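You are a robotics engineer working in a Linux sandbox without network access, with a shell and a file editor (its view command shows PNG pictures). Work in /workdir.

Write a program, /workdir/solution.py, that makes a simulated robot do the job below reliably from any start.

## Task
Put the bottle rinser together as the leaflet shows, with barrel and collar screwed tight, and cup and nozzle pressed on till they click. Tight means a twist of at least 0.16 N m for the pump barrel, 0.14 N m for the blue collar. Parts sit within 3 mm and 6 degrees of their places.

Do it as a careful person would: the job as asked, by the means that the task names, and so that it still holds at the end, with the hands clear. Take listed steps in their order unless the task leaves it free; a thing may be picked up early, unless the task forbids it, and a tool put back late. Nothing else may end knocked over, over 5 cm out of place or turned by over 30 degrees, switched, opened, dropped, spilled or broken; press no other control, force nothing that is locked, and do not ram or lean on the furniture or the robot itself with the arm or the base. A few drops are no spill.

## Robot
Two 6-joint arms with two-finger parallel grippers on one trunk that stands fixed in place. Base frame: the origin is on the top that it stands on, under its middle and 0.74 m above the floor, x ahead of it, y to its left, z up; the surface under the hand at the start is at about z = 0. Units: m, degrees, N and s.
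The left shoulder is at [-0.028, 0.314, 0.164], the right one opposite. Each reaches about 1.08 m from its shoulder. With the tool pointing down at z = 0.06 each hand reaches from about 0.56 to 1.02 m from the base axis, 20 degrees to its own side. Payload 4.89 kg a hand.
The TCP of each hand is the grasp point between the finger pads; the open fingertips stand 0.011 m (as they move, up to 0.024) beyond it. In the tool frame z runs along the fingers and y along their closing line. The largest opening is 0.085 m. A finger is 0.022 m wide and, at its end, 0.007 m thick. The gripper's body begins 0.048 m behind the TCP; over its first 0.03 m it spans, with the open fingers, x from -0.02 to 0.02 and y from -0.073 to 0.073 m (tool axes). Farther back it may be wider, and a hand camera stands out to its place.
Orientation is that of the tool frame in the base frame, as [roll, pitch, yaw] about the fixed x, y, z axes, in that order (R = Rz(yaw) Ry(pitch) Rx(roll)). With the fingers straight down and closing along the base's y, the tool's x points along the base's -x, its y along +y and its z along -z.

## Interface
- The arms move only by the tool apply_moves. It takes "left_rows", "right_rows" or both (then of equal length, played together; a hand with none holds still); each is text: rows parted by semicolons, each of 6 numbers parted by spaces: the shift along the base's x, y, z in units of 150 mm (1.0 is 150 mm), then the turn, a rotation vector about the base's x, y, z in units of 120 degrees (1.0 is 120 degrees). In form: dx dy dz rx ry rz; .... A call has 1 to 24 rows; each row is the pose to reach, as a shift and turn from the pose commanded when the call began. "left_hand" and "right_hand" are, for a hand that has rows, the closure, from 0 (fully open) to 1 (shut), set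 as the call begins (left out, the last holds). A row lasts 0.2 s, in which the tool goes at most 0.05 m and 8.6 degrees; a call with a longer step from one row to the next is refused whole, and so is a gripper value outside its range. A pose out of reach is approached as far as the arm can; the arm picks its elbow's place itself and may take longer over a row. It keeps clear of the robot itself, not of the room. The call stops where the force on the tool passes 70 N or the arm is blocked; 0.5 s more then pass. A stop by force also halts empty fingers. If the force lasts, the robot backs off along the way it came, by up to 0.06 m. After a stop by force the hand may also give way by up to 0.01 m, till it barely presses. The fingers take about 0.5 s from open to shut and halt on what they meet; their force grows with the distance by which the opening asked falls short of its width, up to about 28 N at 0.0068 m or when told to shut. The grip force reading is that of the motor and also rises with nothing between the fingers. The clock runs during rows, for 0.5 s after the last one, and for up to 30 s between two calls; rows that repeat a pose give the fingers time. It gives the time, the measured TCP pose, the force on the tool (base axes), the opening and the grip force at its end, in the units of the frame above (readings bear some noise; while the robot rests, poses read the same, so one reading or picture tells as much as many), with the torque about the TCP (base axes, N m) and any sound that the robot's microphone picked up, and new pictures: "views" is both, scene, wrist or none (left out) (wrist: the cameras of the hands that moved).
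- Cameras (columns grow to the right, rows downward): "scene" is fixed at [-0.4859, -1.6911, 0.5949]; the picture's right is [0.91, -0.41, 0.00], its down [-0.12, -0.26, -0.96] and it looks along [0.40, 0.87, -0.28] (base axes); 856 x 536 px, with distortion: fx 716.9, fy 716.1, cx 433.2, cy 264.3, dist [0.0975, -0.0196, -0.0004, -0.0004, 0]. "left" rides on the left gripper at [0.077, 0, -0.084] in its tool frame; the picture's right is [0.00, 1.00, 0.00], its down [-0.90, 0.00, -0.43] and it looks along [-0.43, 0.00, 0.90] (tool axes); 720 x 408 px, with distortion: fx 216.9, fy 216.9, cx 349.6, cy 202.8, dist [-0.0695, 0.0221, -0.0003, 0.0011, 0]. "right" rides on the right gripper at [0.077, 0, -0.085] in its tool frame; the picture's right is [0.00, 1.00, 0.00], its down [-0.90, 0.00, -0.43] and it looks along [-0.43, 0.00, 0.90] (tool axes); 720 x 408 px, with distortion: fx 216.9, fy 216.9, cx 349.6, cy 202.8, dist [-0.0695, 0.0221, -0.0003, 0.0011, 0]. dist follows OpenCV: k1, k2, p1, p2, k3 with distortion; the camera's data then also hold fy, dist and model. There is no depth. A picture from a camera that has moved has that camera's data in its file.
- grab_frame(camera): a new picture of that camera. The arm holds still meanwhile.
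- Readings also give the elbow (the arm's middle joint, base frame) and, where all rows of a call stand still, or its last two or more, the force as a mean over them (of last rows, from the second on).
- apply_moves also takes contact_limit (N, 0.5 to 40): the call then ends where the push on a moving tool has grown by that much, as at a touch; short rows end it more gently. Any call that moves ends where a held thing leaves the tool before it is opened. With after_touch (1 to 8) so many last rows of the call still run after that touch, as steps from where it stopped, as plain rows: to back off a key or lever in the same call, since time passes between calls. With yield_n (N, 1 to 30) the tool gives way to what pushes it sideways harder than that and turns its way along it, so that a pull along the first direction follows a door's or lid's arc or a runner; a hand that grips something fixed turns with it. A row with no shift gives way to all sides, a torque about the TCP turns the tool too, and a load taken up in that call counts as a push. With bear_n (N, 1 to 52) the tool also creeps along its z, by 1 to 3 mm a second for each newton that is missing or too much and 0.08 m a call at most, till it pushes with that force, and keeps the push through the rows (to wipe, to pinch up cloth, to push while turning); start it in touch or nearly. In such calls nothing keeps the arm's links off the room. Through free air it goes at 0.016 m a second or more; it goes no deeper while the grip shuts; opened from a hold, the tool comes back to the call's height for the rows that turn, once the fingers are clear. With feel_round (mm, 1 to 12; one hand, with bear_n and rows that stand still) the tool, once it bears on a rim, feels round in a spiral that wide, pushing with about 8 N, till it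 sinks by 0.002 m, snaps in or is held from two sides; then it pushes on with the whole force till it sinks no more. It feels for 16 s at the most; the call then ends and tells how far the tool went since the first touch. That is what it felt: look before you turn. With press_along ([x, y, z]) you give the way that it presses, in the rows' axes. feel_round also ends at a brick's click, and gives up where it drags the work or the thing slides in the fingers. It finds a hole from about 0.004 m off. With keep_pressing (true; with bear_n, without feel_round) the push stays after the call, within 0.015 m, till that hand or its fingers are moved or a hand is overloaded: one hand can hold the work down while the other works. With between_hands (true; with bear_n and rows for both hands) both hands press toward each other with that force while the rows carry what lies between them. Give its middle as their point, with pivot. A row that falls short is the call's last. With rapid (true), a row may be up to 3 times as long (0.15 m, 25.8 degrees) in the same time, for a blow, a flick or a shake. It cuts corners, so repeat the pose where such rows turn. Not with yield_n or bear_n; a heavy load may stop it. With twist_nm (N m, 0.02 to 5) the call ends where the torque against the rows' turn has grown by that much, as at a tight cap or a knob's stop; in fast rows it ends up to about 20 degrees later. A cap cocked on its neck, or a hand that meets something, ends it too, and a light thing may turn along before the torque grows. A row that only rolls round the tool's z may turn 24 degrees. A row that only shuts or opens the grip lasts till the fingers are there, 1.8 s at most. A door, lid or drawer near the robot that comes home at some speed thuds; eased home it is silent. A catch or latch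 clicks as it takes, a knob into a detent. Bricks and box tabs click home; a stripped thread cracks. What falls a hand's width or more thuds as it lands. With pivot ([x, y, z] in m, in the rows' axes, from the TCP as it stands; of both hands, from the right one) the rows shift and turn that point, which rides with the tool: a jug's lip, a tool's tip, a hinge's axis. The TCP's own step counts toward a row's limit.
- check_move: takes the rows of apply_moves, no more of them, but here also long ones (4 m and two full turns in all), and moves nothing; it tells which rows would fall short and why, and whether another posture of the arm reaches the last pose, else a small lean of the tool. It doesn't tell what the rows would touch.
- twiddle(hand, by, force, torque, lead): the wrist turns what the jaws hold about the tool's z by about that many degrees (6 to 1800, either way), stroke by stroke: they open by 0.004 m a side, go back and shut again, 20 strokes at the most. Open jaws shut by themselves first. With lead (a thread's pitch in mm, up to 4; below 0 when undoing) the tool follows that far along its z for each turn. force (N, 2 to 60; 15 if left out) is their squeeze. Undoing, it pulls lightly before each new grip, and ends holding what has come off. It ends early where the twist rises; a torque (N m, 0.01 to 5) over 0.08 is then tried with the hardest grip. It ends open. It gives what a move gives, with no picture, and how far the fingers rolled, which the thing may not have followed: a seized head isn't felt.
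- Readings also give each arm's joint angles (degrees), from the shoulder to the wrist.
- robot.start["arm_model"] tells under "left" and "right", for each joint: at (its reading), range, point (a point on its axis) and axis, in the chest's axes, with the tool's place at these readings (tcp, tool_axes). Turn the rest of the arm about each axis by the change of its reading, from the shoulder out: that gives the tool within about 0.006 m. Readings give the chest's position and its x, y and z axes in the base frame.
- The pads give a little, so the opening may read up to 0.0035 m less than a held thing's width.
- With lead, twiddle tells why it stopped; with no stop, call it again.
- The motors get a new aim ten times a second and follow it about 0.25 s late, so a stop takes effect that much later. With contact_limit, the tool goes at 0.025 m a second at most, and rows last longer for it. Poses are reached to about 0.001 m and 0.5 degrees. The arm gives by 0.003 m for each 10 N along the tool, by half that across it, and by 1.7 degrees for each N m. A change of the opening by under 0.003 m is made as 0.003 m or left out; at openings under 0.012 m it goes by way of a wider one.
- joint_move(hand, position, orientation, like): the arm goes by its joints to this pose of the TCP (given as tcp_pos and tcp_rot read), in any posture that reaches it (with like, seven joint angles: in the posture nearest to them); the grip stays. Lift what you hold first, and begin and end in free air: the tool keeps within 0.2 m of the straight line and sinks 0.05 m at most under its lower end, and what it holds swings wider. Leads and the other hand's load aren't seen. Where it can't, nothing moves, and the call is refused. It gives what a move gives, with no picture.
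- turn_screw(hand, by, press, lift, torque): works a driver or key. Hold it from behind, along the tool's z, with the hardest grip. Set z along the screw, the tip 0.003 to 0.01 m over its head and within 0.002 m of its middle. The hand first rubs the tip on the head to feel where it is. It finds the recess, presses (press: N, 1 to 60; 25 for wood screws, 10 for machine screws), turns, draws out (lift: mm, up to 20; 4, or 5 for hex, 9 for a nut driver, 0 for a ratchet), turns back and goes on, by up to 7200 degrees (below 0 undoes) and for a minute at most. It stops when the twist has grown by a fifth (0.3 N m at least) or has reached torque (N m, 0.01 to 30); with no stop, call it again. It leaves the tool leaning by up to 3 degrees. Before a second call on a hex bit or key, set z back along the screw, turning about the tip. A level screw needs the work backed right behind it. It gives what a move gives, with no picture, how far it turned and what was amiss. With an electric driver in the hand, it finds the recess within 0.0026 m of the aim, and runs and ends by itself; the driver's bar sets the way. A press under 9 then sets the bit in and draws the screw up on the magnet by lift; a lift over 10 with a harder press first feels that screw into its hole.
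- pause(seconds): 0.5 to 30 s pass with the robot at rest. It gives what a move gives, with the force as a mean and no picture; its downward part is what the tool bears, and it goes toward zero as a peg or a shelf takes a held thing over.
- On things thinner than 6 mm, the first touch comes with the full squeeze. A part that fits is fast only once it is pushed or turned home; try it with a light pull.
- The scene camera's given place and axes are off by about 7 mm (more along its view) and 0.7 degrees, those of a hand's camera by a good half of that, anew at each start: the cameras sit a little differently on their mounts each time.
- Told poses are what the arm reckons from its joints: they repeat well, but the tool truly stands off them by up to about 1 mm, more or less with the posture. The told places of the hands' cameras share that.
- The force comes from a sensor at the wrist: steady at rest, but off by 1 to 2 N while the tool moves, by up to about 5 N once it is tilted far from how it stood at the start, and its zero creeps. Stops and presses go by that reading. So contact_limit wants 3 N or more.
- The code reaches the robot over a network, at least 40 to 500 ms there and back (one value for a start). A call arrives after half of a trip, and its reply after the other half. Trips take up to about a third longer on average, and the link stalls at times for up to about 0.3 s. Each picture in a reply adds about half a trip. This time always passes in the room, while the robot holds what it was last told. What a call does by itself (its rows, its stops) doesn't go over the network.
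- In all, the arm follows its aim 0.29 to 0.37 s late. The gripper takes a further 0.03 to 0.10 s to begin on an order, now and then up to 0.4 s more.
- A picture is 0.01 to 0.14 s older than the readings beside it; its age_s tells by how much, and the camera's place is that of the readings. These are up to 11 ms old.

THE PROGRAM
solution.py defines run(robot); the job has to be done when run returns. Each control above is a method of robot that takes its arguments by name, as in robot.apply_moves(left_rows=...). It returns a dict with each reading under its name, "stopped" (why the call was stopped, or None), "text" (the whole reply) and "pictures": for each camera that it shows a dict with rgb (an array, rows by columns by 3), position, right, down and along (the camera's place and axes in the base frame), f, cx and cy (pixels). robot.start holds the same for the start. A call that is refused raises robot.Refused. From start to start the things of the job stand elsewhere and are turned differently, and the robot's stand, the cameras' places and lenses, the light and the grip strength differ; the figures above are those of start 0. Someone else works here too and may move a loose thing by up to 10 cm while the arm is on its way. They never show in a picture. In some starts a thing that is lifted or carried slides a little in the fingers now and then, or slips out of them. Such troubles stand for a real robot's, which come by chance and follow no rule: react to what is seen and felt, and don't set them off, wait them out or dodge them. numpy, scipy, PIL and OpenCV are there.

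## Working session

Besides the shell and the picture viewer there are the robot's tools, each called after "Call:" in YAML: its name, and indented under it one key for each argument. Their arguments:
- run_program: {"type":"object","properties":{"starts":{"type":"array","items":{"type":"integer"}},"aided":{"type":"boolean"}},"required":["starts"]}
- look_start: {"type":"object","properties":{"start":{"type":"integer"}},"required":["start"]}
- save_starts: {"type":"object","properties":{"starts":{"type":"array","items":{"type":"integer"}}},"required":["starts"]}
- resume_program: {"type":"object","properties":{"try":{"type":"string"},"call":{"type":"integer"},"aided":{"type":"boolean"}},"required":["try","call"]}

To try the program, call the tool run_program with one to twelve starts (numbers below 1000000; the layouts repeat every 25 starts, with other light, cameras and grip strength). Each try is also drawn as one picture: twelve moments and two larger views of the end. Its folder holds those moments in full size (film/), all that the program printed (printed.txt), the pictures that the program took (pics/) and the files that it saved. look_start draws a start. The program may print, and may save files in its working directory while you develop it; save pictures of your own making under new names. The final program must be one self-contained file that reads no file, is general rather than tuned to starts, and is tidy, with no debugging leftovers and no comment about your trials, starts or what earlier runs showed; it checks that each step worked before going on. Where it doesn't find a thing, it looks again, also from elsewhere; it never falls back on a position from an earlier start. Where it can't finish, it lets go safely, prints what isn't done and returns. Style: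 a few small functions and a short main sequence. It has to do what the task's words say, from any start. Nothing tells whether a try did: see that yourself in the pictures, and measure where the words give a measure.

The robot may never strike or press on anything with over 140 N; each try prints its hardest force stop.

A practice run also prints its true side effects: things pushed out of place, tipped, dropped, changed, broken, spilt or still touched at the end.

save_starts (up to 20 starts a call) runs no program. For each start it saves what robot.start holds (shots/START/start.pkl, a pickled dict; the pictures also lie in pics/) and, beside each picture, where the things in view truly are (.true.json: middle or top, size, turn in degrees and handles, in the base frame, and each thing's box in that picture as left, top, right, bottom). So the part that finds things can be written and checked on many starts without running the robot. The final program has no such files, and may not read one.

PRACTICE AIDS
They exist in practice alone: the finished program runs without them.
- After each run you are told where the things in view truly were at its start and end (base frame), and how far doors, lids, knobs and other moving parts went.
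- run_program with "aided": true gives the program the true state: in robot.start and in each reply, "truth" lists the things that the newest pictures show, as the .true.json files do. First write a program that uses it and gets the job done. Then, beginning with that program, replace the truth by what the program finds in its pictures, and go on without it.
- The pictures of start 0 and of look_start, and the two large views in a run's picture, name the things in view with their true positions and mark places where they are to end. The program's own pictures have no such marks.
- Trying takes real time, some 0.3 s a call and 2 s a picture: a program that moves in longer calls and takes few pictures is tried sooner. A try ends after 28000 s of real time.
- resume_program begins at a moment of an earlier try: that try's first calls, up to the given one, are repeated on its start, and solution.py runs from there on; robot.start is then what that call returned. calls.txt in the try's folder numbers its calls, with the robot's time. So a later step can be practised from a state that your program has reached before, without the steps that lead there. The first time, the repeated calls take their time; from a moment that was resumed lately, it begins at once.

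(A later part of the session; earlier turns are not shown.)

```bash
cd /workdir; cat dev/s5_pictures.py dev/s6_looking.py
```

```text
# ---------------------------------------------------------------- pictures, and fitting shapes to them

class View:
    """What a hand camera sees, with its arm as it stands or at other joint angles."""

    def __init__(self, rig, hand, joints=None):
        shot = rig.robot.start["pictures"][hand]
        self.rig, self.hand = rig, hand
        self.tool = rig.tool(hand) if joints is None else link_frames(hand, joints)[0, -1]
        self.lens = np.array([[shot["f"], 0, shot["cx"]], [0, shot["fy"], shot["cy"]], [0, 0, 1]])
        self.warp, self.size = np.array(shot["dist"], float), np.array(shot["rgb"].shape[1::-1])
        self.robot = np.vstack([POLE, rig.body(other(hand)), rig.body(hand, joints)])
        self.held = [(grip.part, rig.tool(grip.hand) @ grip.in_hand) for grip in rig.held.values()]

    @property
    def camera(self):
        return self.tool @ self.rig.mounts[self.hand]

    def pixels(self, points):
        """Where points, given in the camera's frame, appear."""
        flat = np.clip(points[..., :2] / np.maximum(points[..., 2:], 1e-3), -3, 3)
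        k1, k2, p1, p2, k3 = self.warp
        square = (flat ** 2).sum(-1, keepdims=True)
        flat = flat * (1 + square * (k1 + square * (k2 + square * k3)) + 2 * (flat @ (p2, p1))[..., None]) + square * (p2, p1)
        return flat * np.diag(self.lens)[:2] + self.lens[:2, 2]

    def project(self, points):
        return self.pixels(place(inverse(self.camera), points))

    def on_level(self, pixels, z):
        """Where the rays through these pixels reach the height z."""
        flat = cv2.undistortPoints(np.array(pixels, float).reshape(-1, 1, 2), self.lens, self.warp)[:, 0]
        eye, rays = self.camera[:3, 3], unit(np.column_stack([flat, np.ones(len(flat))])) @ self.camera[:3, :3].T
        return eye + rays * (z - eye[2]) / np.minimum(rays[:, 2:], -1e-3)

    def behind_robot(self, points):
        eye, radii = self.camera[:3, 3], self.robot[:, 3]
        off = self.robot[:, :3] - eye
        along = unit(points - eye) @ off.T
        crossed = (along ** 2 > (off ** 2).sum(axis=1) - radii ** 2) & (along > radii)
        return (crossed & (along < np.linalg.norm(points - eye, axis=1)[:, None])).any(axis=1)

    def behind_things(self, points, but):
        eye = self.camera[:3, 3]
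        rays, nearest = unit(points - eye), np.full(len(points), np.inf)
        for thing, pose in [*self.rig.things.items(), *self.held]:
            if thing is not but:
                nearest = np.minimum(nearest, reach_of(thing, pose, eye, rays))
        return nearest < np.linalg.norm(points - eye, axis=1) - MM

    def shows(self, points, but=None):
        """Which points lie within the picture, and not behind the robot or a thing."""
        pixels = self.project(points)
        within = ((pixels > 2) & (pixels < self.size - 3)).all(axis=1)
        return within & ~self.behind_robot(points) & ~self.behind_things(points, but)

    def share_of(self, thing, pose):
        """How much of a thing at this pose is in view."""
        return self.shows(place(pose, thing.cloud[:60]), but=thing).mean()


class Picture(View):
    """The picture that a hand camera has just taken."""

    def __init__(self, rig, hand, rgb):
        super().__init__(rig, hand)
        self.rgb = cv2.GaussianBlur(rgb.astype(np.float32), (0, 0), 0.6)

    @cached_property
    def ground(self):
        """For every fourth pixel, the point of the table's plane there, and whether the robot leaves it in view."""
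        points = self.on_level(np.stack(np.meshgrid(*[np.arange(1.5, size, 4) for size in self.size]), axis=-1), 0)
        return points, ~self.behind_robot(points)

    def evidence(self, thing):
        """How much (0 to 1) each pixel has a thing's colour, and is unlike the table; NaN where something is in the way."""
        points, clear = self.ground
        clear = (clear & ~self.behind_things(points, but=thing)).reshape(-1, self.size[0] // 4)
        on_table = clear & (np.abs(points - (0.25, 0, 0)) < (0.37, 0.5, 0.01)).all(axis=1).reshape(clear.shape)
        colours = colour_images(np.log(self.rgb + 8), on_table)
        own = colours[thing.colour]
        image = np.dstack([own, own if thing is LEAFLET else np.maximum(own, colours["odd"])])
        clear = cv2.resize(cv2.erode(clear.astype(np.uint8), np.ones((3, 3))), tuple(self.size))
        return np.where(clear[..., None], image, np.nan).astype(np.float32)

    @cached_property
    def coils(self):
        """An image in which the spring's wire melts into one bright patch."""
        grain = cv2.morphologyEx(np.log(self.rgb.mean(axis=2) + 8), cv2.MORPH_GRADIENT, np.ones((3, 3)))
        return 200 * np.sqrt(cv2.morphologyEx(grain, cv2.MORPH_CLOSE, cv2.getStructuringElement(cv2.MORPH_ELLIPSE, (7, 7))))


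def blur(image, sigma):
    return cv2.GaussianBlur(image.astype(np.float32), (0, 0), sigma).reshape(image.shape)


def ramp(values, low, high):
    return np.clip((values - low) / (high - low), 0, 1)


def colour_images(logs, on_table):
    """Sorts pixels into colours by how they differ from the bare table around them."""
    small = cv2.resize(logs, on_table.shape[::-1], interpolation=cv2.INTER_AREA)
    grey = on_table & (np.ptp(small, axis=2) < 0.4)
    grey |= not grey.any()
    table = usual = np.percentile(small[grey], 40, axis=0)
    for sigma, tolerance in ((20, 0.3), (10, 0.2), (6, 0.12), (6, 0.1)):
        off = small - table
        weight = (grey * np.exp(-(off.mean(axis=2) ** 2 + 27 * off.var(axis=2)) / tolerance ** 2))[..., None]
        table = table + blur(weight * off, sigma) / (blur(weight, sigma) + 0.02)
    off = logs - cv2.resize(table.astype(np.float32), logs.shape[1::-1])
    light, redder, yellower = off.mean(axis=2), off[..., 0] - off[..., 1], off[..., 1] - off[..., 2]
    grain = blur(np.abs(blur(light, 0.5) - blur(light, 1.6)), 1.2)
    pale = ramp(np.abs(redder) + np.abs(yellower), 0.24, 0.16) * ramp(blur(light, 2), -0.8, -0.5)
    red = ramp(redder, 0.15, 0.45) * ramp(yellower, 0.6, 0.4)
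    steel = ramp(grain / np.median(grain[2::4, 2::4][grey]), 3, 8) * pale
    white = ramp(yellower + 0.12 * np.clip(light, -0.1, 0.6), 0.025, 0.055) * pale
    return {"red": red, "steel": steel, "white": white, "shiny": np.maximum(steel, ramp(light, 0.1, 0.3) * pale),
            "odd": cv2.erode(np.maximum.reduce([ramp(np.abs(redder) + np.abs(yellower), 0.1, 0.2),
                                      ramp(light, 0.1, 0.25), ramp(-light, 0.6, 0.9)]), np.ones((3, 3))),
            "green": ramp(-redder, 0.1, 0.3) * ramp(yellower, 0, 0.1),
            "blue": ramp(-yellower, 0.08, 0.25) * ramp(-redder, 0, 0.1),
            "yellow": ramp(yellower, 0.35, 0.65),
            "paper": np.maximum(ramp((logs - usual).mean(axis=2), 0, 0.4), red)}


def reach_of(thing, pose, eye, rays):
    """How far rays go till they meet a thing at this pose."""
    eye, rays = place(inverse(pose), eye), rays @ pose[:3, :3]
    near = np.linalg.norm(np.cross(thing.middle - eye, rays), axis=1) < thing.span
    lengths = np.full(len(rays), np.inf)
    lengths[near] = thing.hit(eye, rays[near])
    return lengths


def sample(image, pixels, outside=0.0):
    maps = np.ascontiguousarray(pixels, np.float32).reshape(len(pixels), -1, 2)
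    values = cv2.remap(image, maps, None, cv2.INTER_CUBIC, borderValue=(outside,) * 3)
    return values.reshape(*pixels.shape[:-1], -1)


def nearest_edges(image, pixels, normals, reach):
    """For each pixel, how far along its normal the most telling edge lies, and how strong that is (0 to 1)."""
    steps = np.arange(-reach - 1.5, reach + 1.6, 0.5)
    strips = sample(image, pixels[:, None] + steps[:, None] * normals[:, None])
    change = np.linalg.norm(strips[:, 2:] - strips[:, :-2], axis=-1)
    before, peak, after, steps = change[:, :-2], change[:, 1:-1], change[:, 2:], steps[2:-2]
    merit = np.sqrt(peak) * (peak >= np.maximum(before, after)) * np.exp(-(steps / reach) ** 2)
    best = np.arange(len(pixels)), merit.argmax(axis=1)
    offsets = steps[best[1]] + 0.25 * (after - before)[best] / ((2 * peak - before - after)[best] + 1e-6)
    return np.clip(offsets, -reach, reach), np.clip(peak[best] / 12 - 0.25, 0, 1) * (merit[best] > 0)


def fit(thing, pictures, model, spread, reaches=(5, 4, 3, 2, 1.5, 1.5)):
    """The values, near zero by about `spread`, for which a thing's edges fall on those of the pictures.

    `model(values, picture)` gives the thing's pose in that camera's frame. Also returns the share of
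    the edges that found a match.
    """
    spread = np.array(spread, float)
    values, matched = np.zeros(len(spread)), np.zeros(1)
    for reach in reaches:
        slopes, offsets, strengths = [np.zeros((0, len(spread)))], [], []
        for picture in pictures:
            pose = model(values * spread, picture)
            points, tangents = thing.edges(inverse(pose)[:3, 3])
            seen = picture.shows(place(picture.camera @ pose, points), but=thing)
            if seen.sum() < 5:
                continue
            points, tangents = points[seen], tangents[seen]
            pixels = picture.pixels(place(pose, points))
            normals = unit(picture.pixels(place(pose, points + 1e-4 * tangents)) - pixels)[:, ::-1] * (1, -1)
            offset, strength = nearest_edges(picture.coils if thing is SPRING else picture.rgb, pixels, normals, reach)
            nudged = [picture.pixels(place(model((values + nudge) * spread, picture), points))
                      for nudge in 0.01 * np.eye(len(spread))]
            slopes.append(((np.array(nudged) - pixels) * normals).sum(-1).T / 0.01)
            offsets += list(offset)
            strengths += list(strength)
        if not offsets:
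            break
        slopes, offsets, step = np.vstack(slopes), np.array(offsets), np.zeros(len(spread))
        for _ in range(4):
            weights = np.array(strengths) / (1 + (3 * (offsets - slopes @ step) / reach) ** 2)
            step = np.linalg.solve(slopes.T @ (weights[:, None] * slopes) + np.eye(len(spread)),
                                   slopes.T @ (weights * offsets) - values)
        values += step
        matched = np.array(strengths) * (np.abs(offsets - slopes @ step) < 0.8)
    return values * spread, matched.mean()


def seen_mean(values, weights, axis):
    """The weighted mean of the values that aren't NaN, shrunk where their weights come to little."""
    return np.nansum(values * weights, axis) / ((np.isfinite(values) * weights).sum(axis) + 0.15)


def contrast(thing, views, pose, shifts=np.zeros((1, 3))):
    """How far a thing at this pose, and each shift of it, covers its colour and leaves bare table around it."""
    points, values, covered, weights = place(pose, thing.cloud), [], [], []
    for picture, image in views:
        eye = picture.camera[:3, 3]
        values.append(sample(image, picture.project(shifts[:, None] + points), np.nan))
        covered.append(np.isfinite(reach_of(thing, pose, eye, unit(points - eye))))
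        weights.append(0.1 / ((points - eye) ** 2).sum(axis=1) / len(points) * 2)
    values, covered, weights = np.hstack(values), np.hstack(covered), np.hstack(weights)
    return (seen_mean(values[..., 0], weights * covered, 1) + seen_mean(1 - values[..., 1], weights * ~covered, 1) - 1)


def square(count, step):
    """A level grid of points around the origin."""
    xs, ys = np.meshgrid(*[np.arange(-n, n + 1) * step for n in np.broadcast_to(count, 2)], indexing="ij")
    return np.stack([xs, ys, 0 * xs], axis=-1)


def likely_places(thing, views, tilt, around, within):
    """The few places, within some way of a point, where the pictures agree on a patch of a thing's colour."""
    step, middle = np.clip(thing.radius / 4, 0.004, 0.02), place(thing.resting(around, tilt), thing.middle)
    if not np.any(within):
        return [middle]
    places = middle + square(np.ceil(np.divide(within, step)), step)
    votes = seen_mean(np.array([sample(image, picture.project(places), np.nan) for picture, image in views]), 1, 0)
    votes = 2 * blur(votes[..., 0], thing.span / step / 2.5) - blur(votes[..., 1], thing.span / step * 1.2)
    peaks = (votes == maximum_filter(votes, int(thing.span / step) + 2)) & (votes > 0.05)
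    return places[peaks][np.argsort(-votes[peaks])[:4]]


def settled(thing, views, at, tilt):
    """The contrast, place, tilt and bearing of the resting pose near a place that covers a thing's colour best."""
    bearings = np.array(thing.bearings(tilt))
    for step in thing.span * np.array([0.2, 0.1, 0.05, 0.025]):
        shifts = square(2, step).reshape(-1, 3)
        scores = np.array([contrast(thing, views, thing.resting(at, tilt, bearing), shifts) for bearing in bearings])
        turn, k = np.unravel_index(scores.argmax(), scores.shape)
        at, bearing = at + shifts[k], bearings[turn]
        if step < 0.15 * thing.span and len(bearings) > 1:
            bearings = bearing + np.arange(-2, 3) * abs(bearings[1] - bearings[0]) / 2
    return scores.max(), at, tilt, bearing


def fitted_at_rest(thing, pictures, at, tilt, bearing):
    """The resting pose near the given one that fits the pictures' edges, and how well it does."""
    def pose(values):
        return thing.resting(at[:2] + values[:2], tilt, bearing + values[2])

    values, matched = fit(thing, pictures, lambda v, picture: inverse(picture.camera) @ pose(v), (0.005, 0.005, 8))
    return pose(values), matched


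def find(thing, pictures, around=0.3 * X, within=(0.45, 0.66)):
    """The resting pose at which the pictures show a thing best, and its contrast there (0 if they don't)."""
    views, guesses = [(picture, picture.evidence(thing)) for picture in pictures], []
    for tilt in thing.tilts:
        for at in likely_places(thing, views, tilt, around, within):
            showing = [view for view in views if view[0].share_of(thing, thing.resting(at, tilt)) > 0.15]
            guesses += [settled(thing, showing, at, tilt)] if showing else []
    best, top = (0, 0, None), max([guess[0] for guess in guesses], default=0)
    for score, at, tilt, bearing in guesses:
        for flip in (0, 180)[:2 if tilt % 180 else 1] if score > top - 0.15 else ():
            pose, matched = fitted_at_rest(thing, pictures, at, tilt, bearing + flip)
            score = contrast(thing, views, pose)[0]
            best = max(best, (score + 0.4 * matched + 0.05 * (tilt == thing.tilts[0]), score, pose), key=lambda b: b[0])
    return best[2], best[1]


# ---------------------------------------------------------------- looking for things

LOOKOUT = 0.38  # the height from which the table is surveyed
SURVEY = [(0.4, -0.22, 0), (0.3, -0.05, -90), (0.33, -0.25, -155), (0.4, -0.45, -120)]  # x, y, yaw; mirrored for the left
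OUTSKIRTS = [(0.25, -0.65, 90), (-0.25, -0.45, 150), (0.5, -0.1, -60)]
GLIMPSED, CERTAIN = 0.15, 0.45  # contrasts


def middle_of(rig, thing):
    return place(rig.things[thing], thing.middle)


def aimed(target, slant, bearing, roll):
    """The tool pose with the TCP at a target and the hand leaning back toward a bearing."""
    return frame(target, bearing * Z) @ frame(turn=slant * Y) @ POINTING_DOWN @ frame(turn=roll * Z)


def snap(rig, hand):
    play(rig, hand, [rig.tool(hand)], views="wrist")
    return Picture(rig, hand, rig.reading["pictures"][hand]["rgb"])


def look_from(rig, stations):
    """Yields pictures from those of the (hand, tool pose) stations that can be reached."""
    for hand, pose in stations:
        try:
            go(rig, hand, pose)
        except NoWay:
            continue
        yield snap(rig, hand)


def survey(rig, views):
    poses = [frame((x, y, LOOKOUT), yaw * Z) @ POINTING_DOWN for x, y, yaw in views]
    return list(look_from(rig, [(hand, MIRROR[hand] @ pose @ MIRROR[hand]) for hand in HANDS for pose in poses]))


def viewpoints(rig, hand, target, back, slant, free=0.05):
    """Tool poses, aimed at a target from some way back, that give the camera a view to within `free` of it."""
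    poses = np.array([backed(aimed(target, slant, bearing, roll), back)
                      for bearing in range(0, 360, 15) for roll in (range(0, 360, 45) if slant else [0])])
    eye = rig.mounts[hand][:3, 3]
    sight = chain(eye, back * Z + free * unit(eye - back * Z), 0.008)
    gaps = clearance(rig, hand, joints_for(hand, poses), np.vstack([hand_balls(OPEN), sight]))
    return poses[gaps > 0.012]


def calibrate(rig, hand):
    """Works out how a hand's camera sits on its mount, from views of the basin at several rolls."""
    def model(values, picture):
        return inverse(picture.camera @ frame(values[:3], values[3:6])) @ shifted(rig.things[BASIN], (*values[6:], 0))

    for _ in range(3):
        pictures = []
        for order, back in ((1, 0.26), (-1, 0.14)):
            options = (viewpoints(rig, hand, middle_of(rig, BASIN), back, slant, 0.13) for slant in (0, 20, 40, 55))
            poses = next((poses for poses in options if len(poses) > 9), None)
            if poses is not None:
                rolls = joints_for(hand, poses)[:, 5]
                chosen = [np.argmin(np.abs(rolls - roll)) for roll in np.percentile(rolls, (12, 50, 88))[::order]]
                pictures += look_from(rig, [(hand, pose) for pose in poses[chosen]])
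        values, matched = fit(BASIN, pictures, model, [0.004] * 3 + [0.4] * 3 + [0.005] * 2, (9, 7, 5, 4, 3, 2, 1.5, 1.5))
        print('calib', hand, len(pictures), values.round(4), matched)  # DEBUG
        if matched > 0.5:
            rig.mounts[hand] = rig.mounts[hand] @ frame(values[:3], values[3:6])
            rig.things[BASIN] = shifted(rig.things[BASIN], (*values[6:], 0))
            return pictures
        review(rig, BASIN, pictures[-2:])
    raise Trouble(f"the {hand} camera could not be lined up on the basin")


def spot_things(rig, things, pictures):
    """Notes where the pictures show these things; returns those that they don't show."""
    for thing in things:
        pose, score = find(thing, pictures)
        print('spot', thing.name, round(score, 2), None if pose is None else place(pose, thing.middle).round(3))  # DEBUG
        if score > GLIMPSED:
            rig.things[thing] = pose
    return [thing for thing in things if thing not in rig.things]


def take_stock(rig):
    """Finds the things on the table and lines both cameras up."""
    for hand in HANDS:
        glide(rig, hand, shifted(rig.tool(hand), (LOOKOUT - rig.tool(hand)[2, 3]) * Z), 0.04)
    pictures = survey(rig, SURVEY)
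    if BASIN in spot_things(rig, (LEAFLET, BASIN), pictures):
        pictures += survey(rig, OUTSKIRTS)
        if BASIN in spot_things(rig, (LEAFLET, BASIN), pictures):
            raise Trouble("the basin is nowhere to be seen")
    for hand in HANDS:
        pictures += calibrate(rig, hand)
    if set(spot_things(rig, [thing for thing in THINGS if thing is not BASIN], pictures)) & set(LOOSE):
        spot_things(rig, [thing for thing in THINGS if thing not in rig.things], pictures + survey(rig, OUTSKIRTS))


def facing(view, pose):
    """How squarely (0 to 1) a view shows the open end of the barrel at this pose."""
    rim = place(pose, BARREL.height * Z + BARREL.radius * heading(np.arange(0, 360, 60)))
    return view.shows(rim, BARREL).all() * unit(view.camera[:3, 3] - rim.mean(axis=0)) @ pose[:3, 2]


def flipped(pose):
    return pose @ frame(BARREL.height * Z, 180 * Y)


def right_way_round(pose, before, pictures):
    """The barrel's pose with its axis toward the open end, which shows a bright rim around a shaded inside."""
    picture, shown = max(product(pictures, (pose, flipped(pose))), key=lambda pair: facing(*pair))
    if facing(picture, shown) < 0.55:
        return pose if lean(pose, before) < 90 else flipped(pose)
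    rings = np.multiply.outer([3, 6, 9, 11, 15], MM * heading(np.arange(0, 360, 10))) + BARREL.height * Z
    *inside, rim = sample(blur(np.log(picture.rgb.mean(axis=2) + 8), 0.7), picture.project(place(shown, rings)))
    hollow = np.median(rim) - np.percentile(inside, 10) + 4 * np.std(inside)
    print('face', round(facing(picture, shown), 2), round(hollow, 2))  # DEBUG
    return shown if hollow > 0.7 else flipped(shown)


def review(rig, thing, pictures):
    """Looks for a thing around where it was; corrects its pose and says so if it is plainly there."""
    before = rig.things[thing]
    for within in (0, 0.13):
        pose, score = find(thing, pictures, middle_of(rig, thing), within)
        print('review', thing.name, within, round(score, 2), None if pose is None else ((place(pose, thing.middle) - middle_of(rig, thing)) * 1000).round(1), None if pose is None else round(lean(pose)))  # DEBUG
        if score > CERTAIN:
            rig.things[thing] = right_way_round(pose, before, pictures) if thing is BARREL else pose
            if thing is BASIN:
                rig.things.update({part: seat_of(rig, part) for part in rig.fitted})
            return True
    return False


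def review_around(rig, thing, pictures):
    """Reviews a thing and those neighbours that are well in view; forgets the thing's place if it isn't there."""
    for neighbour in THINGS[1:]:
        if neighbour in rig.things and neighbour not in (thing, *rig.fitted):
            near = np.linalg.norm(middle_of(rig, neighbour) - middle_of(rig, thing)) < neighbour.radius + 0.13
            if near and max(picture.share_of(neighbour, rig.things[neighbour]) for picture in pictures) > 0.7:
                review(rig, neighbour, pictures)
    if not review(rig, thing, pictures):
        rig.last_seen[thing] = middle_of(rig, thing)
        del rig.things[thing]
    return thing in rig.things


def look_closely(rig, target, back, slants, worth):
    """A picture, in a list, from the viewpoint on a target whose view is worth most for the least moving."""
    def merit(station):
        hand, joints = station[0], joints_for(*station)[0]
        return worth(View(rig, hand, joints)) - 0.1 * stride(joints, rig.joints(hand))

    stations = [(hand, tool) for hand, slant in product(HANDS, slants) for tool in viewpoints(rig, hand, target, back, slant)]
    return list(islice(look_from(rig, sorted(stations, key=merit, reverse=True)[:4]), 1))


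def look_at_barrel_end(rig):
    """Looks at one end of the lying barrel, to learn which is the open one."""
    def worth(view):
        return view.share_of(BARREL, pose) + 4 * min(max(facing(view, pose), facing(view, flipped(pose))), 0.72)

    pose = rig.things[BARREL]
    pictures = look_closely(rig, middle_of(rig, BARREL), 0.15, (35, 50), worth)
    if pictures and not review_around(rig, BARREL, pictures):
        raise Trouble("the barrel is not where it seemed to be")


def search(rig, thing):
    """Looks for a lost thing, first where it was last seen and then all over the table."""
    pictures = []
    if thing in rig.last_seen:
        pose = thing.resting(rig.last_seen[thing])
        pictures += look_closely(rig, pose[:3, 3], 0.28, [0], lambda view: view.share_of(thing, pose))
    for views in ([], SURVEY, OUTSKIRTS):
        pictures += survey(rig, views)
        if pictures and not spot_things(rig, [thing], pictures):
            pose = rig.things[thing]
            closer = look_closely(rig, middle_of(rig, thing), 0.14, (0, 25), lambda view: view.share_of(thing, pose))
            pictures += closer
            if closer and review_around(rig, thing, closer):
                return
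            rig.things.pop(thing, None)
    raise Trouble(f"the {thing.name} is nowhere to be seen")
```

```bash
cd /workdir; cat dev/s7_handling.py dev/s8_job.py
```

```text
# ---------------------------------------------------------------- picking up and setting down

HOVER, RISE = 0.08, 0.05  # how far back the hand stops to look, and how far a part is first lifted
SAFE_GAP = 4 * MM
STEEPEST = 62  # degrees that the hand may lean when it sets a part down
SEATS = {BARREL: 0.005, BALL: 0.011, SPRING: 0.011, PLUNGER: 0.071, COLLAR: 0.076, CUP: 0.126, NOZZLE: 0.14}


@dataclass
class Grip:
    """A way to hold a part."""
    hand: str
    part: Part
    taken_from: np.ndarray  # the part's pose on the table
    in_hand: np.ndarray  # its pose in the tool frame
    width: float  # the fingers' gap on it
    opening: float  # and on their way to it

    def tool(self, pose):
        return pose @ inverse(self.in_hand)


def seat_of(rig, part):
    return shifted(rig.things[BASIN], SEATS[part] * Z)


def grip_pose(part, pose, slant, bearing, roll, endwise=False):
    """The tool pose whose pads close on a part's waist, or on its ends, with the fingertips off the table."""
    radius, height = (part.height / 2,) * 2 if endwise else part.waist
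    if slant or lean(pose) > 1:
        height = min(height, 0.7 * part.height)
    tips = aimed(place(pose, height * Z), slant, bearing, roll) @ frame(0.012 * Z)
    tips[2, 3] = max(tips[2, 3], 0.002 + 0.011 * np.sin(np.radians(slant)))
    return backed(tips, fingertip(2 * radius))


def handling_course(tool):
    return [tool, backed(tool, HOVER / 2), backed(tool, HOVER), shifted(tool, RISE * Z)]


def grips(rig, part, pose, hands, slants, endwise=False):
    """The ways to take a part that rests at this pose, the roomiest first."""
    lying = np.hypot(*pose[:2, 2]) > 0.1
    bearings = np.degrees(np.arctan2(pose[1, 2], pose[0, 2])) + 90 * endwise + np.arange(0, 360, 180 if lying else 15)
    tools = [grip_pose(part, pose, slant, bearing, roll, endwise)
             for slant, bearing in product(slants, bearings) for roll in ((0, 180) if slant else (0,))]
    courses, found = np.array([handling_course(tool) for tool in tools]), []
    width = part.height if endwise else 2 * part.waist[0]
    for hand, slack in product(hands, (0.024, 0.012)):
        fingers = hand_balls(width + slack)
        for tool, gap in zip(tools, room_along(rig, hand, courses, width + slack, skip=[part])):
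            if gap > SAFE_GAP and (part.gap(place(inverse(pose) @ tool, fingers[:, :3])) > fingers[:, 3] + 2 * MM).all():
                merit = min(gap, 0.02) + slack / 4 - 0.002 * stride(joints_for(hand, tool)[0], rig.joints(hand))
                squared = pose if lying else frame_along(pose[:3, 3], pose[:3, 2], tool[:3, 1])
                found.append((merit, Grip(hand, part, squared, inverse(tool) @ squared, width, width + slack)))
    if not found and lying and not endwise and part.height < 0.06:
        return grips(rig, part, pose, hands, slants, endwise=True)
    return [grip for _, grip in sorted(found, key=lambda pair: -pair[0])]


def free_spots(rig, part):
    """Bare places, well within the table and off the shoulders' sweep, where a part could be set down."""
    places = square((6, 12), 0.035).reshape(-1, 3) + (0.33, -0.02, 0.03)
    room = [thing.gap(place(inverse(pose), places)) for thing, pose in rig.things.items() if thing is not part]
    room.append(np.linalg.norm(places - POLE[0, :3], axis=1) - 0.12)
    room += [np.linalg.norm((places - place(MIRROR[hand], SHOULDER))[:, :2], axis=1) - 0.2 for hand in HANDS]
    room, spots = np.min(room, axis=0), []
    for k in np.argsort(0.08 * np.linalg.norm(places - middle_of(rig, BASIN), axis=1) - np.minimum(room, 0.11)):
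        if room[k] > part.span + 0.01 and all(np.linalg.norm(places[k] - spot) > 0.07 for spot in spots):
            spots.append(places[k])
    return spots[:12]


def set_downs(rig, grip, tilts):
    """Yields poses in which a part, held like this, can be set down on the table."""
    for tilt, spot in product(tilts, free_spots(rig, grip.part)):
        poses = [grip.part.resting(spot, tilt, bearing) @ frame(turn=spin * Z)
                 for bearing in range(0, 360, 20) for spin in ((0, 180) if tilt % 180 else (0,))]
        poses = [pose for pose in poses if lean(grip.tool(pose), POINTING_DOWN) < STEEPEST]
        if poses:
            courses = np.array([handling_course(grip.tool(pose)) for pose in poses])
            gaps = room_along(rig, grip.hand, courses, grip.opening, skip=[grip.part])
            yield from (poses[k] for k in np.argsort(-gaps)[:6 if tilt % 180 else 1] if gaps[k] > 2 * SAFE_GAP)


def plan_move(rig, part, pose, hands, set_down_count):
    """The grip, and the pose to set the part down in, that start its way into one of the hands, upright."""
    if not set_down_count:
        return next(((grip, None) for grip in grips(rig, part, pose, hands, [0])), None) if lean(pose) < 1 else None
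    tilts = [0] if set_down_count == 1 else [tilt for tilt in sorted(part.tilts) if tilt < 180][::-1]
    ways = (grip for grip in grips(rig, part, pose, HANDS, (0, 20, 33, 45, 55))
            if set_down_count > 1 or lean(grip.tool(frame()), POINTING_DOWN) < STEEPEST)
    for grip in islice(ways, 12):
        for target in islice(set_downs(rig, grip, tilts), 6):
            if plan_move(rig, part, target, hands, set_down_count - 1):
                return grip, target
    return None


def look_round(rig, hand):
    """A picture from here and, if there is room to roll the wrist, one from another side."""
    tool, pictures = rig.tool(hand), []
    for roll in (80, -80, 50, -50):
        poses = line(tool, tool @ frame(turn=roll * Z))
        joints = joints_for(hand, poses)
        if np.abs(joints - rig.joints(hand)).max() < 90 and clearance(
                rig, hand, joints, rig.carried(hand), fellow=rig.body(other(hand))).min() > 0.01:
            play(rig, hand, [*poses, poses[-1]])
            pictures.append(snap(rig, hand))
            glide(rig, hand, tool)
            break
    return pictures + [snap(rig, hand)]


def check_grip(rig, picture):
    """Raises Trouble, after noting the new pose, if a picture shows that the held part has slid in the fingers."""
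    grip, fits = rig.held[picture.hand], []
    pads, down = (fingertip(grip.width) - 0.012) * Z, -picture.tool[2, :3] * (1, 0, 1)
    for turn, drop in [(0, 0), *product((-24, -12, 0, 12, 24), (0.002, 0.007))][:1 if grip.part is BALL else None]:
        def slid(values):
            return frame(pads + drop * down + (values[0], 0, values[1]), (turn + values[2]) * Y) @ shifted(grip.in_hand, -pads)

        values, matched = fit(grip.part, [picture], lambda v, _: inverse(rig.mounts[grip.hand]) @ slid(v), (0.002, 0.002, 4))
        fits.append((matched + 0.15 * (not fits), slid(values)))
    in_hand = max(fits, key=lambda pair: pair[0])[1]
    print('grip', grip.part.name, np.round([f[0] for f in fits], 2), turn_between(grip.in_hand, in_hand)[1].round(1), ((in_hand - grip.in_hand)[:3, 3] * 1000).round(1))  # DEBUG
    if distance(in_hand, grip.in_hand) > 4.5 * MM or lean(in_hand, grip.in_hand) > 4 and grip.part is not BALL:
        rig.held[grip.hand] = replace(grip, in_hand=in_hand)
        raise Trouble(f"the {grip.part.name} has slid in the fingers")


def pick_up(rig, grip):
    """Takes a part and lifts it; returns False if a close look shows that it lies otherwise than planned."""
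    hand, part, planned = grip.hand, grip.part, grip.taken_from
    go(rig, hand, backed(grip.tool(planned), HOVER))
    set_width(rig, hand, grip.opening)
    if not review_around(rig, part, look_round(rig, hand)):
        return False
    pose = frame_along(rig.things[part][:3, 3], rig.things[part][:3, 2], planned[:3, 1])
    tool = grip.tool(pose)
    gap = room_along(rig, hand, np.array([handling_course(tool)]), grip.opening, skip=[part])[0]
    if distance(planned, pose) > 0.015 or lean(planned, pose) > 10 or gap < SAFE_GAP / 2:
        return False
    glide(rig, hand, backed(tool, HOVER - 0.02))
    if not glide(rig, hand, tool, 0.005, contact_limit=5):
        glide(rig, hand, tool)
        set_width(rig, hand, 0)
    if abs(rig.width(hand) - grip.width) > 4 * MM:
        set_width(rig, hand, grip.opening)
        glide(rig, hand, backed(tool, HOVER))
        raise Trouble(f"the fingers did not close on the {part.name}")
    in_hand = inverse(rig.tool(hand)) @ pose
    in_hand[1, 3] = grip.in_hand[1, 3]
    rig.held[hand] = replace(grip, in_hand=in_hand)
    del rig.things[part]
    glide(rig, hand, shifted(rig.tool(hand), RISE * Z))
    return True


def unload(rig, hand):
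    """Rises by as much as the arm has given under its push."""
    push = max(rig.reading[f"{hand}_wrist_force"][2], 0)
    glide(rig, hand, shifted(rig.tool(hand), 0.3 * MM * push * Z))


def let_go(rig, hand):
    """Opens the fingers and draws them back clear of the part."""
    set_width(rig, hand, rig.held.pop(hand).width + 0.012)
    glide(rig, hand, backed(rig.tool(hand), HOVER), 0.01)


def set_down(rig, hand, pose):
    """Lowers the held part till it touches the table, and leaves it there in this pose."""
    grip = rig.held[hand]
    go(rig, hand, shifted(grip.tool(pose), RISE * Z))
    check_grip(rig, snap(rig, hand))
    glide(rig, hand, shifted(grip.tool(pose), 0.015 * Z))
    glide(rig, hand, shifted(grip.tool(pose), -0.004 * Z), 0.002, contact_limit=3)
    print('set down', grip.part.name, ((rig.tool(hand) - grip.tool(pose))[:3, 3] * 1000).round(1))  # DEBUG
    let_go(rig, hand)
    rig.things[grip.part] = pose


def empty_hands(rig):
    """Sets down what a hand still holds after a step that went wrong."""
    for hand, grip in list(rig.held.items()):
        rig.last_seen[grip.part] = place(rig.tool(hand) @ grip.in_hand, grip.part.middle)
        if rig.width(hand) < 3 * MM:
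            del rig.held[hand]
            snap(rig, hand)  # DEBUG
            continue
        target = next(set_downs(rig, grip, sorted(grip.part.tilts)), None)
        if target is None:
            raise Trouble(f"there is no place to put the {grip.part.name} down")
        set_down(rig, hand, target)


def stand_ready(rig, part):
    """Stands a part where a hand that can work over the basin can take it from above; returns that grip."""
    for _ in range(8):
        if part not in rig.things:
            search(rig, part)
        if part is BARREL and 45 < lean(rig.things[part]) < 135:
            look_at_barrel_end(rig)
        hands = [hand for hand in HANDS if len(free_arc(rig, hand, part)) > 7]
        moves = (plan_move(rig, part, rig.things[part], hands, count) for count in range(3))
        grip, target = next(filter(None, moves), (None, None))
        if grip is None:
            raise Trouble(f"no hand can get at the {part.name}")
        print('move', part.name, grip.hand, hands, 'slant', round(lean(grip.tool(grip.taken_from), POINTING_DOWN)), round(grip.opening, 3), None if target is None else (target[:3, 3].round(3), round(lean(target))))  # DEBUG
        if target is None:
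            return grip
        if pick_up(rig, grip):
            set_down(rig, grip.hand, target)
    raise Trouble(f"the {part.name} could not be stood ready")


def fetch(rig, part):
    """Gets a part into a hand, upright and gripped from above; returns the hand."""
    for _ in range(4):
        grip = stand_ready(rig, part)
        if pick_up(rig, grip):
            return grip.hand
    raise Trouble(f"the {part.name} could not be got hold of")


# ---------------------------------------------------------------- putting the rinser together

ROLL_STEP = 8  # degrees
BOSS_TOP = 0.0205
# The height of each part's foot when it is let go, or when it first meets its thread or its catch.
ENGAGED = {BARREL: 0.014, BALL: 0.091, SPRING: 0.051, PLUNGER: 0.071, COLLAR: 0.085, CUP: 0.128, NOZZLE: 0.142}
TIGHT = {BARREL: 0.16, COLLAR: 0.14}  # N m
PUSH = 12  # N, while screwing


def stack_top(rig):
    return max([BASIN.height] + [SEATS[part] + part.height for part in rig.fitted])


def free_arc(rig, hand, part):
    """The longest run of clockwise rolls, as tool poses over a part's seat, for which there is room."""
    low = shifted(rig.things[BASIN], (SEATS[part] if part in TIGHT else ENGAGED[part]) * Z)
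    tools = [shifted(grip_pose(part, frame(), 0, -roll, 0), low[:3, 3]) for roll in range(0, 360, ROLL_STEP)]
    rise = (stack_top(rig) + 0.015 - low[2, 3]) * Z
    courses = np.array([[tool, shifted(tool, rise)] for tool in tools])
    free = np.tile(room_along(rig, hand, courses, 2 * part.waist[0] + 0.014, skip=[part, *rig.fitted]) > 0.007, 2)
    rolls = np.tile(joints_for(hand, tools)[:, 5], 2)
    runs = [[]]
    for k in range(len(free)):
        if not free[k] or abs(rolls[k] - rolls[k - 1]) > 2 * ROLL_STEP:
            runs.append([])
        if free[k]:
            runs[-1].append(tools[k % len(tools)])
    return max(runs, key=len)


def foot_of(rig, hand):
    return (rig.tool(hand) @ rig.held[hand].in_hand)[:3, 3]


def over_basin(rig, hand, roll, height):
    """The tool pose, rolled like `roll`, that holds the part upright on the basin's axis with its foot at a height."""
    in_hand = rig.held[hand].in_hand
    return frame_along(rig.things[BASIN][:3, 3] + height * Z, Z, (roll @ in_hand)[:3, 1]) @ inverse(in_hand)


def line_up(rig, hand):
    """Carries the held part over the basin and centres it there by sight; returns the rolls that it can take."""
    part = rig.held[hand].part
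    for _ in range(4):
        arc, before = free_arc(rig, hand, part), rig.things[BASIN]
        if not arc:
            raise Trouble(f"the {hand} hand has no room over the basin")
        if part not in TIGHT:
            arc = arc[len(arc) // 6:len(arc) - len(arc) // 6]
            arc = [arc[np.argmin(stride(joints_for(hand, arc), rig.joints(hand)))]]
        go(rig, hand, over_basin(rig, hand, arc[0], stack_top(rig) + 0.015))
        picture = snap(rig, hand)
        if not review(rig, BASIN, [picture]):
            raise Trouble("the basin is not where it was")
        if distance(before, rig.things[BASIN]) < 0.006:
            check_grip(rig, picture)
            return arc
    raise Trouble("the basin does not stay still")


def lower_in(rig, hand, roll):
    """Lowers the held part into its place, feeling for the opening if it lands on a rim."""
    part, mouth = rig.held[hand].part, stack_top(rig) if rig.fitted else BOSS_TOP
    engaged, above = ENGAGED[part], over_basin(rig, hand, roll, stack_top(rig) + 0.015)
    for _ in range(2):
        glide(rig, hand, over_basin(rig, hand, roll, max(mouth + 0.008, engaged)))
    lowest = over_basin(rig, hand, roll, engaged - (0 if part in (BALL, SPRING) else 0.004))
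    for feeling in ({}, {"feel_round": 4}, {"feel_round": 6}, None):
        touched = glide(rig, hand, shifted(rig.tool(hand), (lowest - rig.tool(hand))[2, 3] * Z), 0.003, contact_limit=3.5)
        print('lowered', part.name, bool(touched), round((foot_of(rig, hand)[2] - engaged) * 1000, 1))  # DEBUG
        if not touched or foot_of(rig, hand)[2] < engaged + 0.003:
            return
        if feeling is not None:
            play(rig, hand, [rig.tool(hand)] * 5, bear_n=8, **feeling)
            unload(rig, hand)
    glide(rig, hand, shifted(rig.tool(hand), (above - rig.tool(hand))[2, 3] * Z), 0.01)
    raise Trouble(f"the {part.name} does not go in")


def turn(rig, hand, degrees, step=ROLL_STEP, **options):
    """Turns the tool clockwise about the held part's axis; returns why it was stopped, or None."""
    for some in np.array_split(np.arange(degrees // step), degrees // step // 25 + 1):
        tool, foot = rig.tool(hand), foot_of(rig, hand)
        if play(rig, hand, [spun(tool, foot, -step * (k + 1)) for k in range(len(some))], **options):
            break
    return rig.reading["stopped"]


def tighten(rig, hand):
    """Turns on by a little at a time till the twist is twice what is asked; returns the twist."""
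    play(rig, hand, [rig.tool(hand)] * 3, bear_n=PUSH)
    for _ in range(8):
        turn(rig, hand, 2, 1, bear_n=PUSH)
        twist = rig.reading[f"{hand}_ft_torque"][2]
        if twist > 2 * TIGHT[rig.held[hand].part]:
            break
    return twist


def screw_tight(rig, hand, arc):
    """Screws the held part down stroke by stroke, pushing so that the basin stays still, till it is tight."""
    grip, stroke, height = rig.held[hand], ROLL_STEP * (len(arc) - 2), ENGAGED[rig.held[hand].part]
    for _ in range(1600 // stroke + 2):
        play(rig, hand, [rig.tool(hand)] * 3, bear_n=PUSH)
        start, twist = rig.tool(hand), 0
        if turn(rig, hand, stroke, bear_n=PUSH, twist_nm=0.25):
            twist = tighten(rig, hand)
        height += (rig.tool(hand) - start)[2, 3]
        print('stroke', grip.part.name, twist, round((height - SEATS[grip.part]) * 1000, 1), round((foot_of(rig, hand)[2] - SEATS[grip.part]) * 1000, 1))  # DEBUG
        unload(rig, hand)
        if twist > 2 * TIGHT[grip.part]:
            if height > SEATS[grip.part] + 0.004:
                raise Trouble(f"the {grip.part.name} jams before it is down")
            return
        set_width(rig, hand, grip.width + 0.012)
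        rolls = arc[:np.argmin([np.linalg.norm(turn_between(roll, rig.tool(hand))) for roll in arc[1:]]) + 2]
        axis = np.append(foot_of(rig, hand)[:2] - rig.things[BASIN][:2, 3], 0)
        play(rig, hand, [shifted(over_basin(rig, hand, roll, height), axis) for roll in [*rolls[::-1], arc[0]]])
        set_width(rig, hand, 0)
    raise Trouble(f"the {grip.part.name} does not get tight")


def press_home(rig, hand):
    """Presses the held part down till it clicks."""
    part = rig.held[hand].part
    for push in (12, 24, 34):
        if not rig.clicked:
            play(rig, hand, [rig.tool(hand)] * 6, bear_n=push)
            print('press', part.name, push, rig.clicked, round((foot_of(rig, hand)[2] - SEATS[part]) * 1000, 1))  # DEBUG
    unload(rig, hand)
    if not rig.clicked:
        raise Trouble(f"the {part.name} does not click")


def fit_part(rig, part):
    hand = fetch(rig, part)
    arc = line_up(rig, hand)
    rig.clicked = False
    lower_in(rig, hand, arc[0])
    if part in TIGHT:
        screw_tight(rig, hand, arc)
    elif part in (CUP, NOZZLE):
        press_home(rig, hand)
    let_go(rig, hand)
    rig.fitted.append(part)
    rig.things[part] = seat_of(rig, part)
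    snap(rig, hand)  # DEBUG
    if part in (BALL, SPRING):  # DEBUG
        tool = rig.tool(hand)  # DEBUG
        try: go(rig, hand, shifted(tool, rig.things[BASIN][:3, 3] + 0.24 * Z - place(tool, rig.mounts[hand][:3, 3]))); snap(rig, hand)  # DEBUG
        except NoWay: pass  # DEBUG


def insist(rig, step, part):
    """Does a step with a part, and tries again when it goes wrong."""
    rig.robot.tag = part.name  # DEBUG
    for _ in range(7):
        try:
            empty_hands(rig)
            return step(rig, part)
        except Trouble as trouble:
            print(f"Trying again: {trouble}.")
    raise Trouble(f"the {part.name} could not be fitted")


def run(robot):
    rig = Rig(robot)
    try:
        take_stock(rig)
        for part in LOOSE[::-1]:
            insist(rig, stand_ready, part)
        for part in LOOSE:
            insist(rig, fit_part, part)
        print("The rinser is put together.")
    except Trouble as trouble:
        print(f"Stopped: {trouble}. Not fitted: {', '.join(part.name for part in LOOSE if part not in rig.fitted)}.")
```

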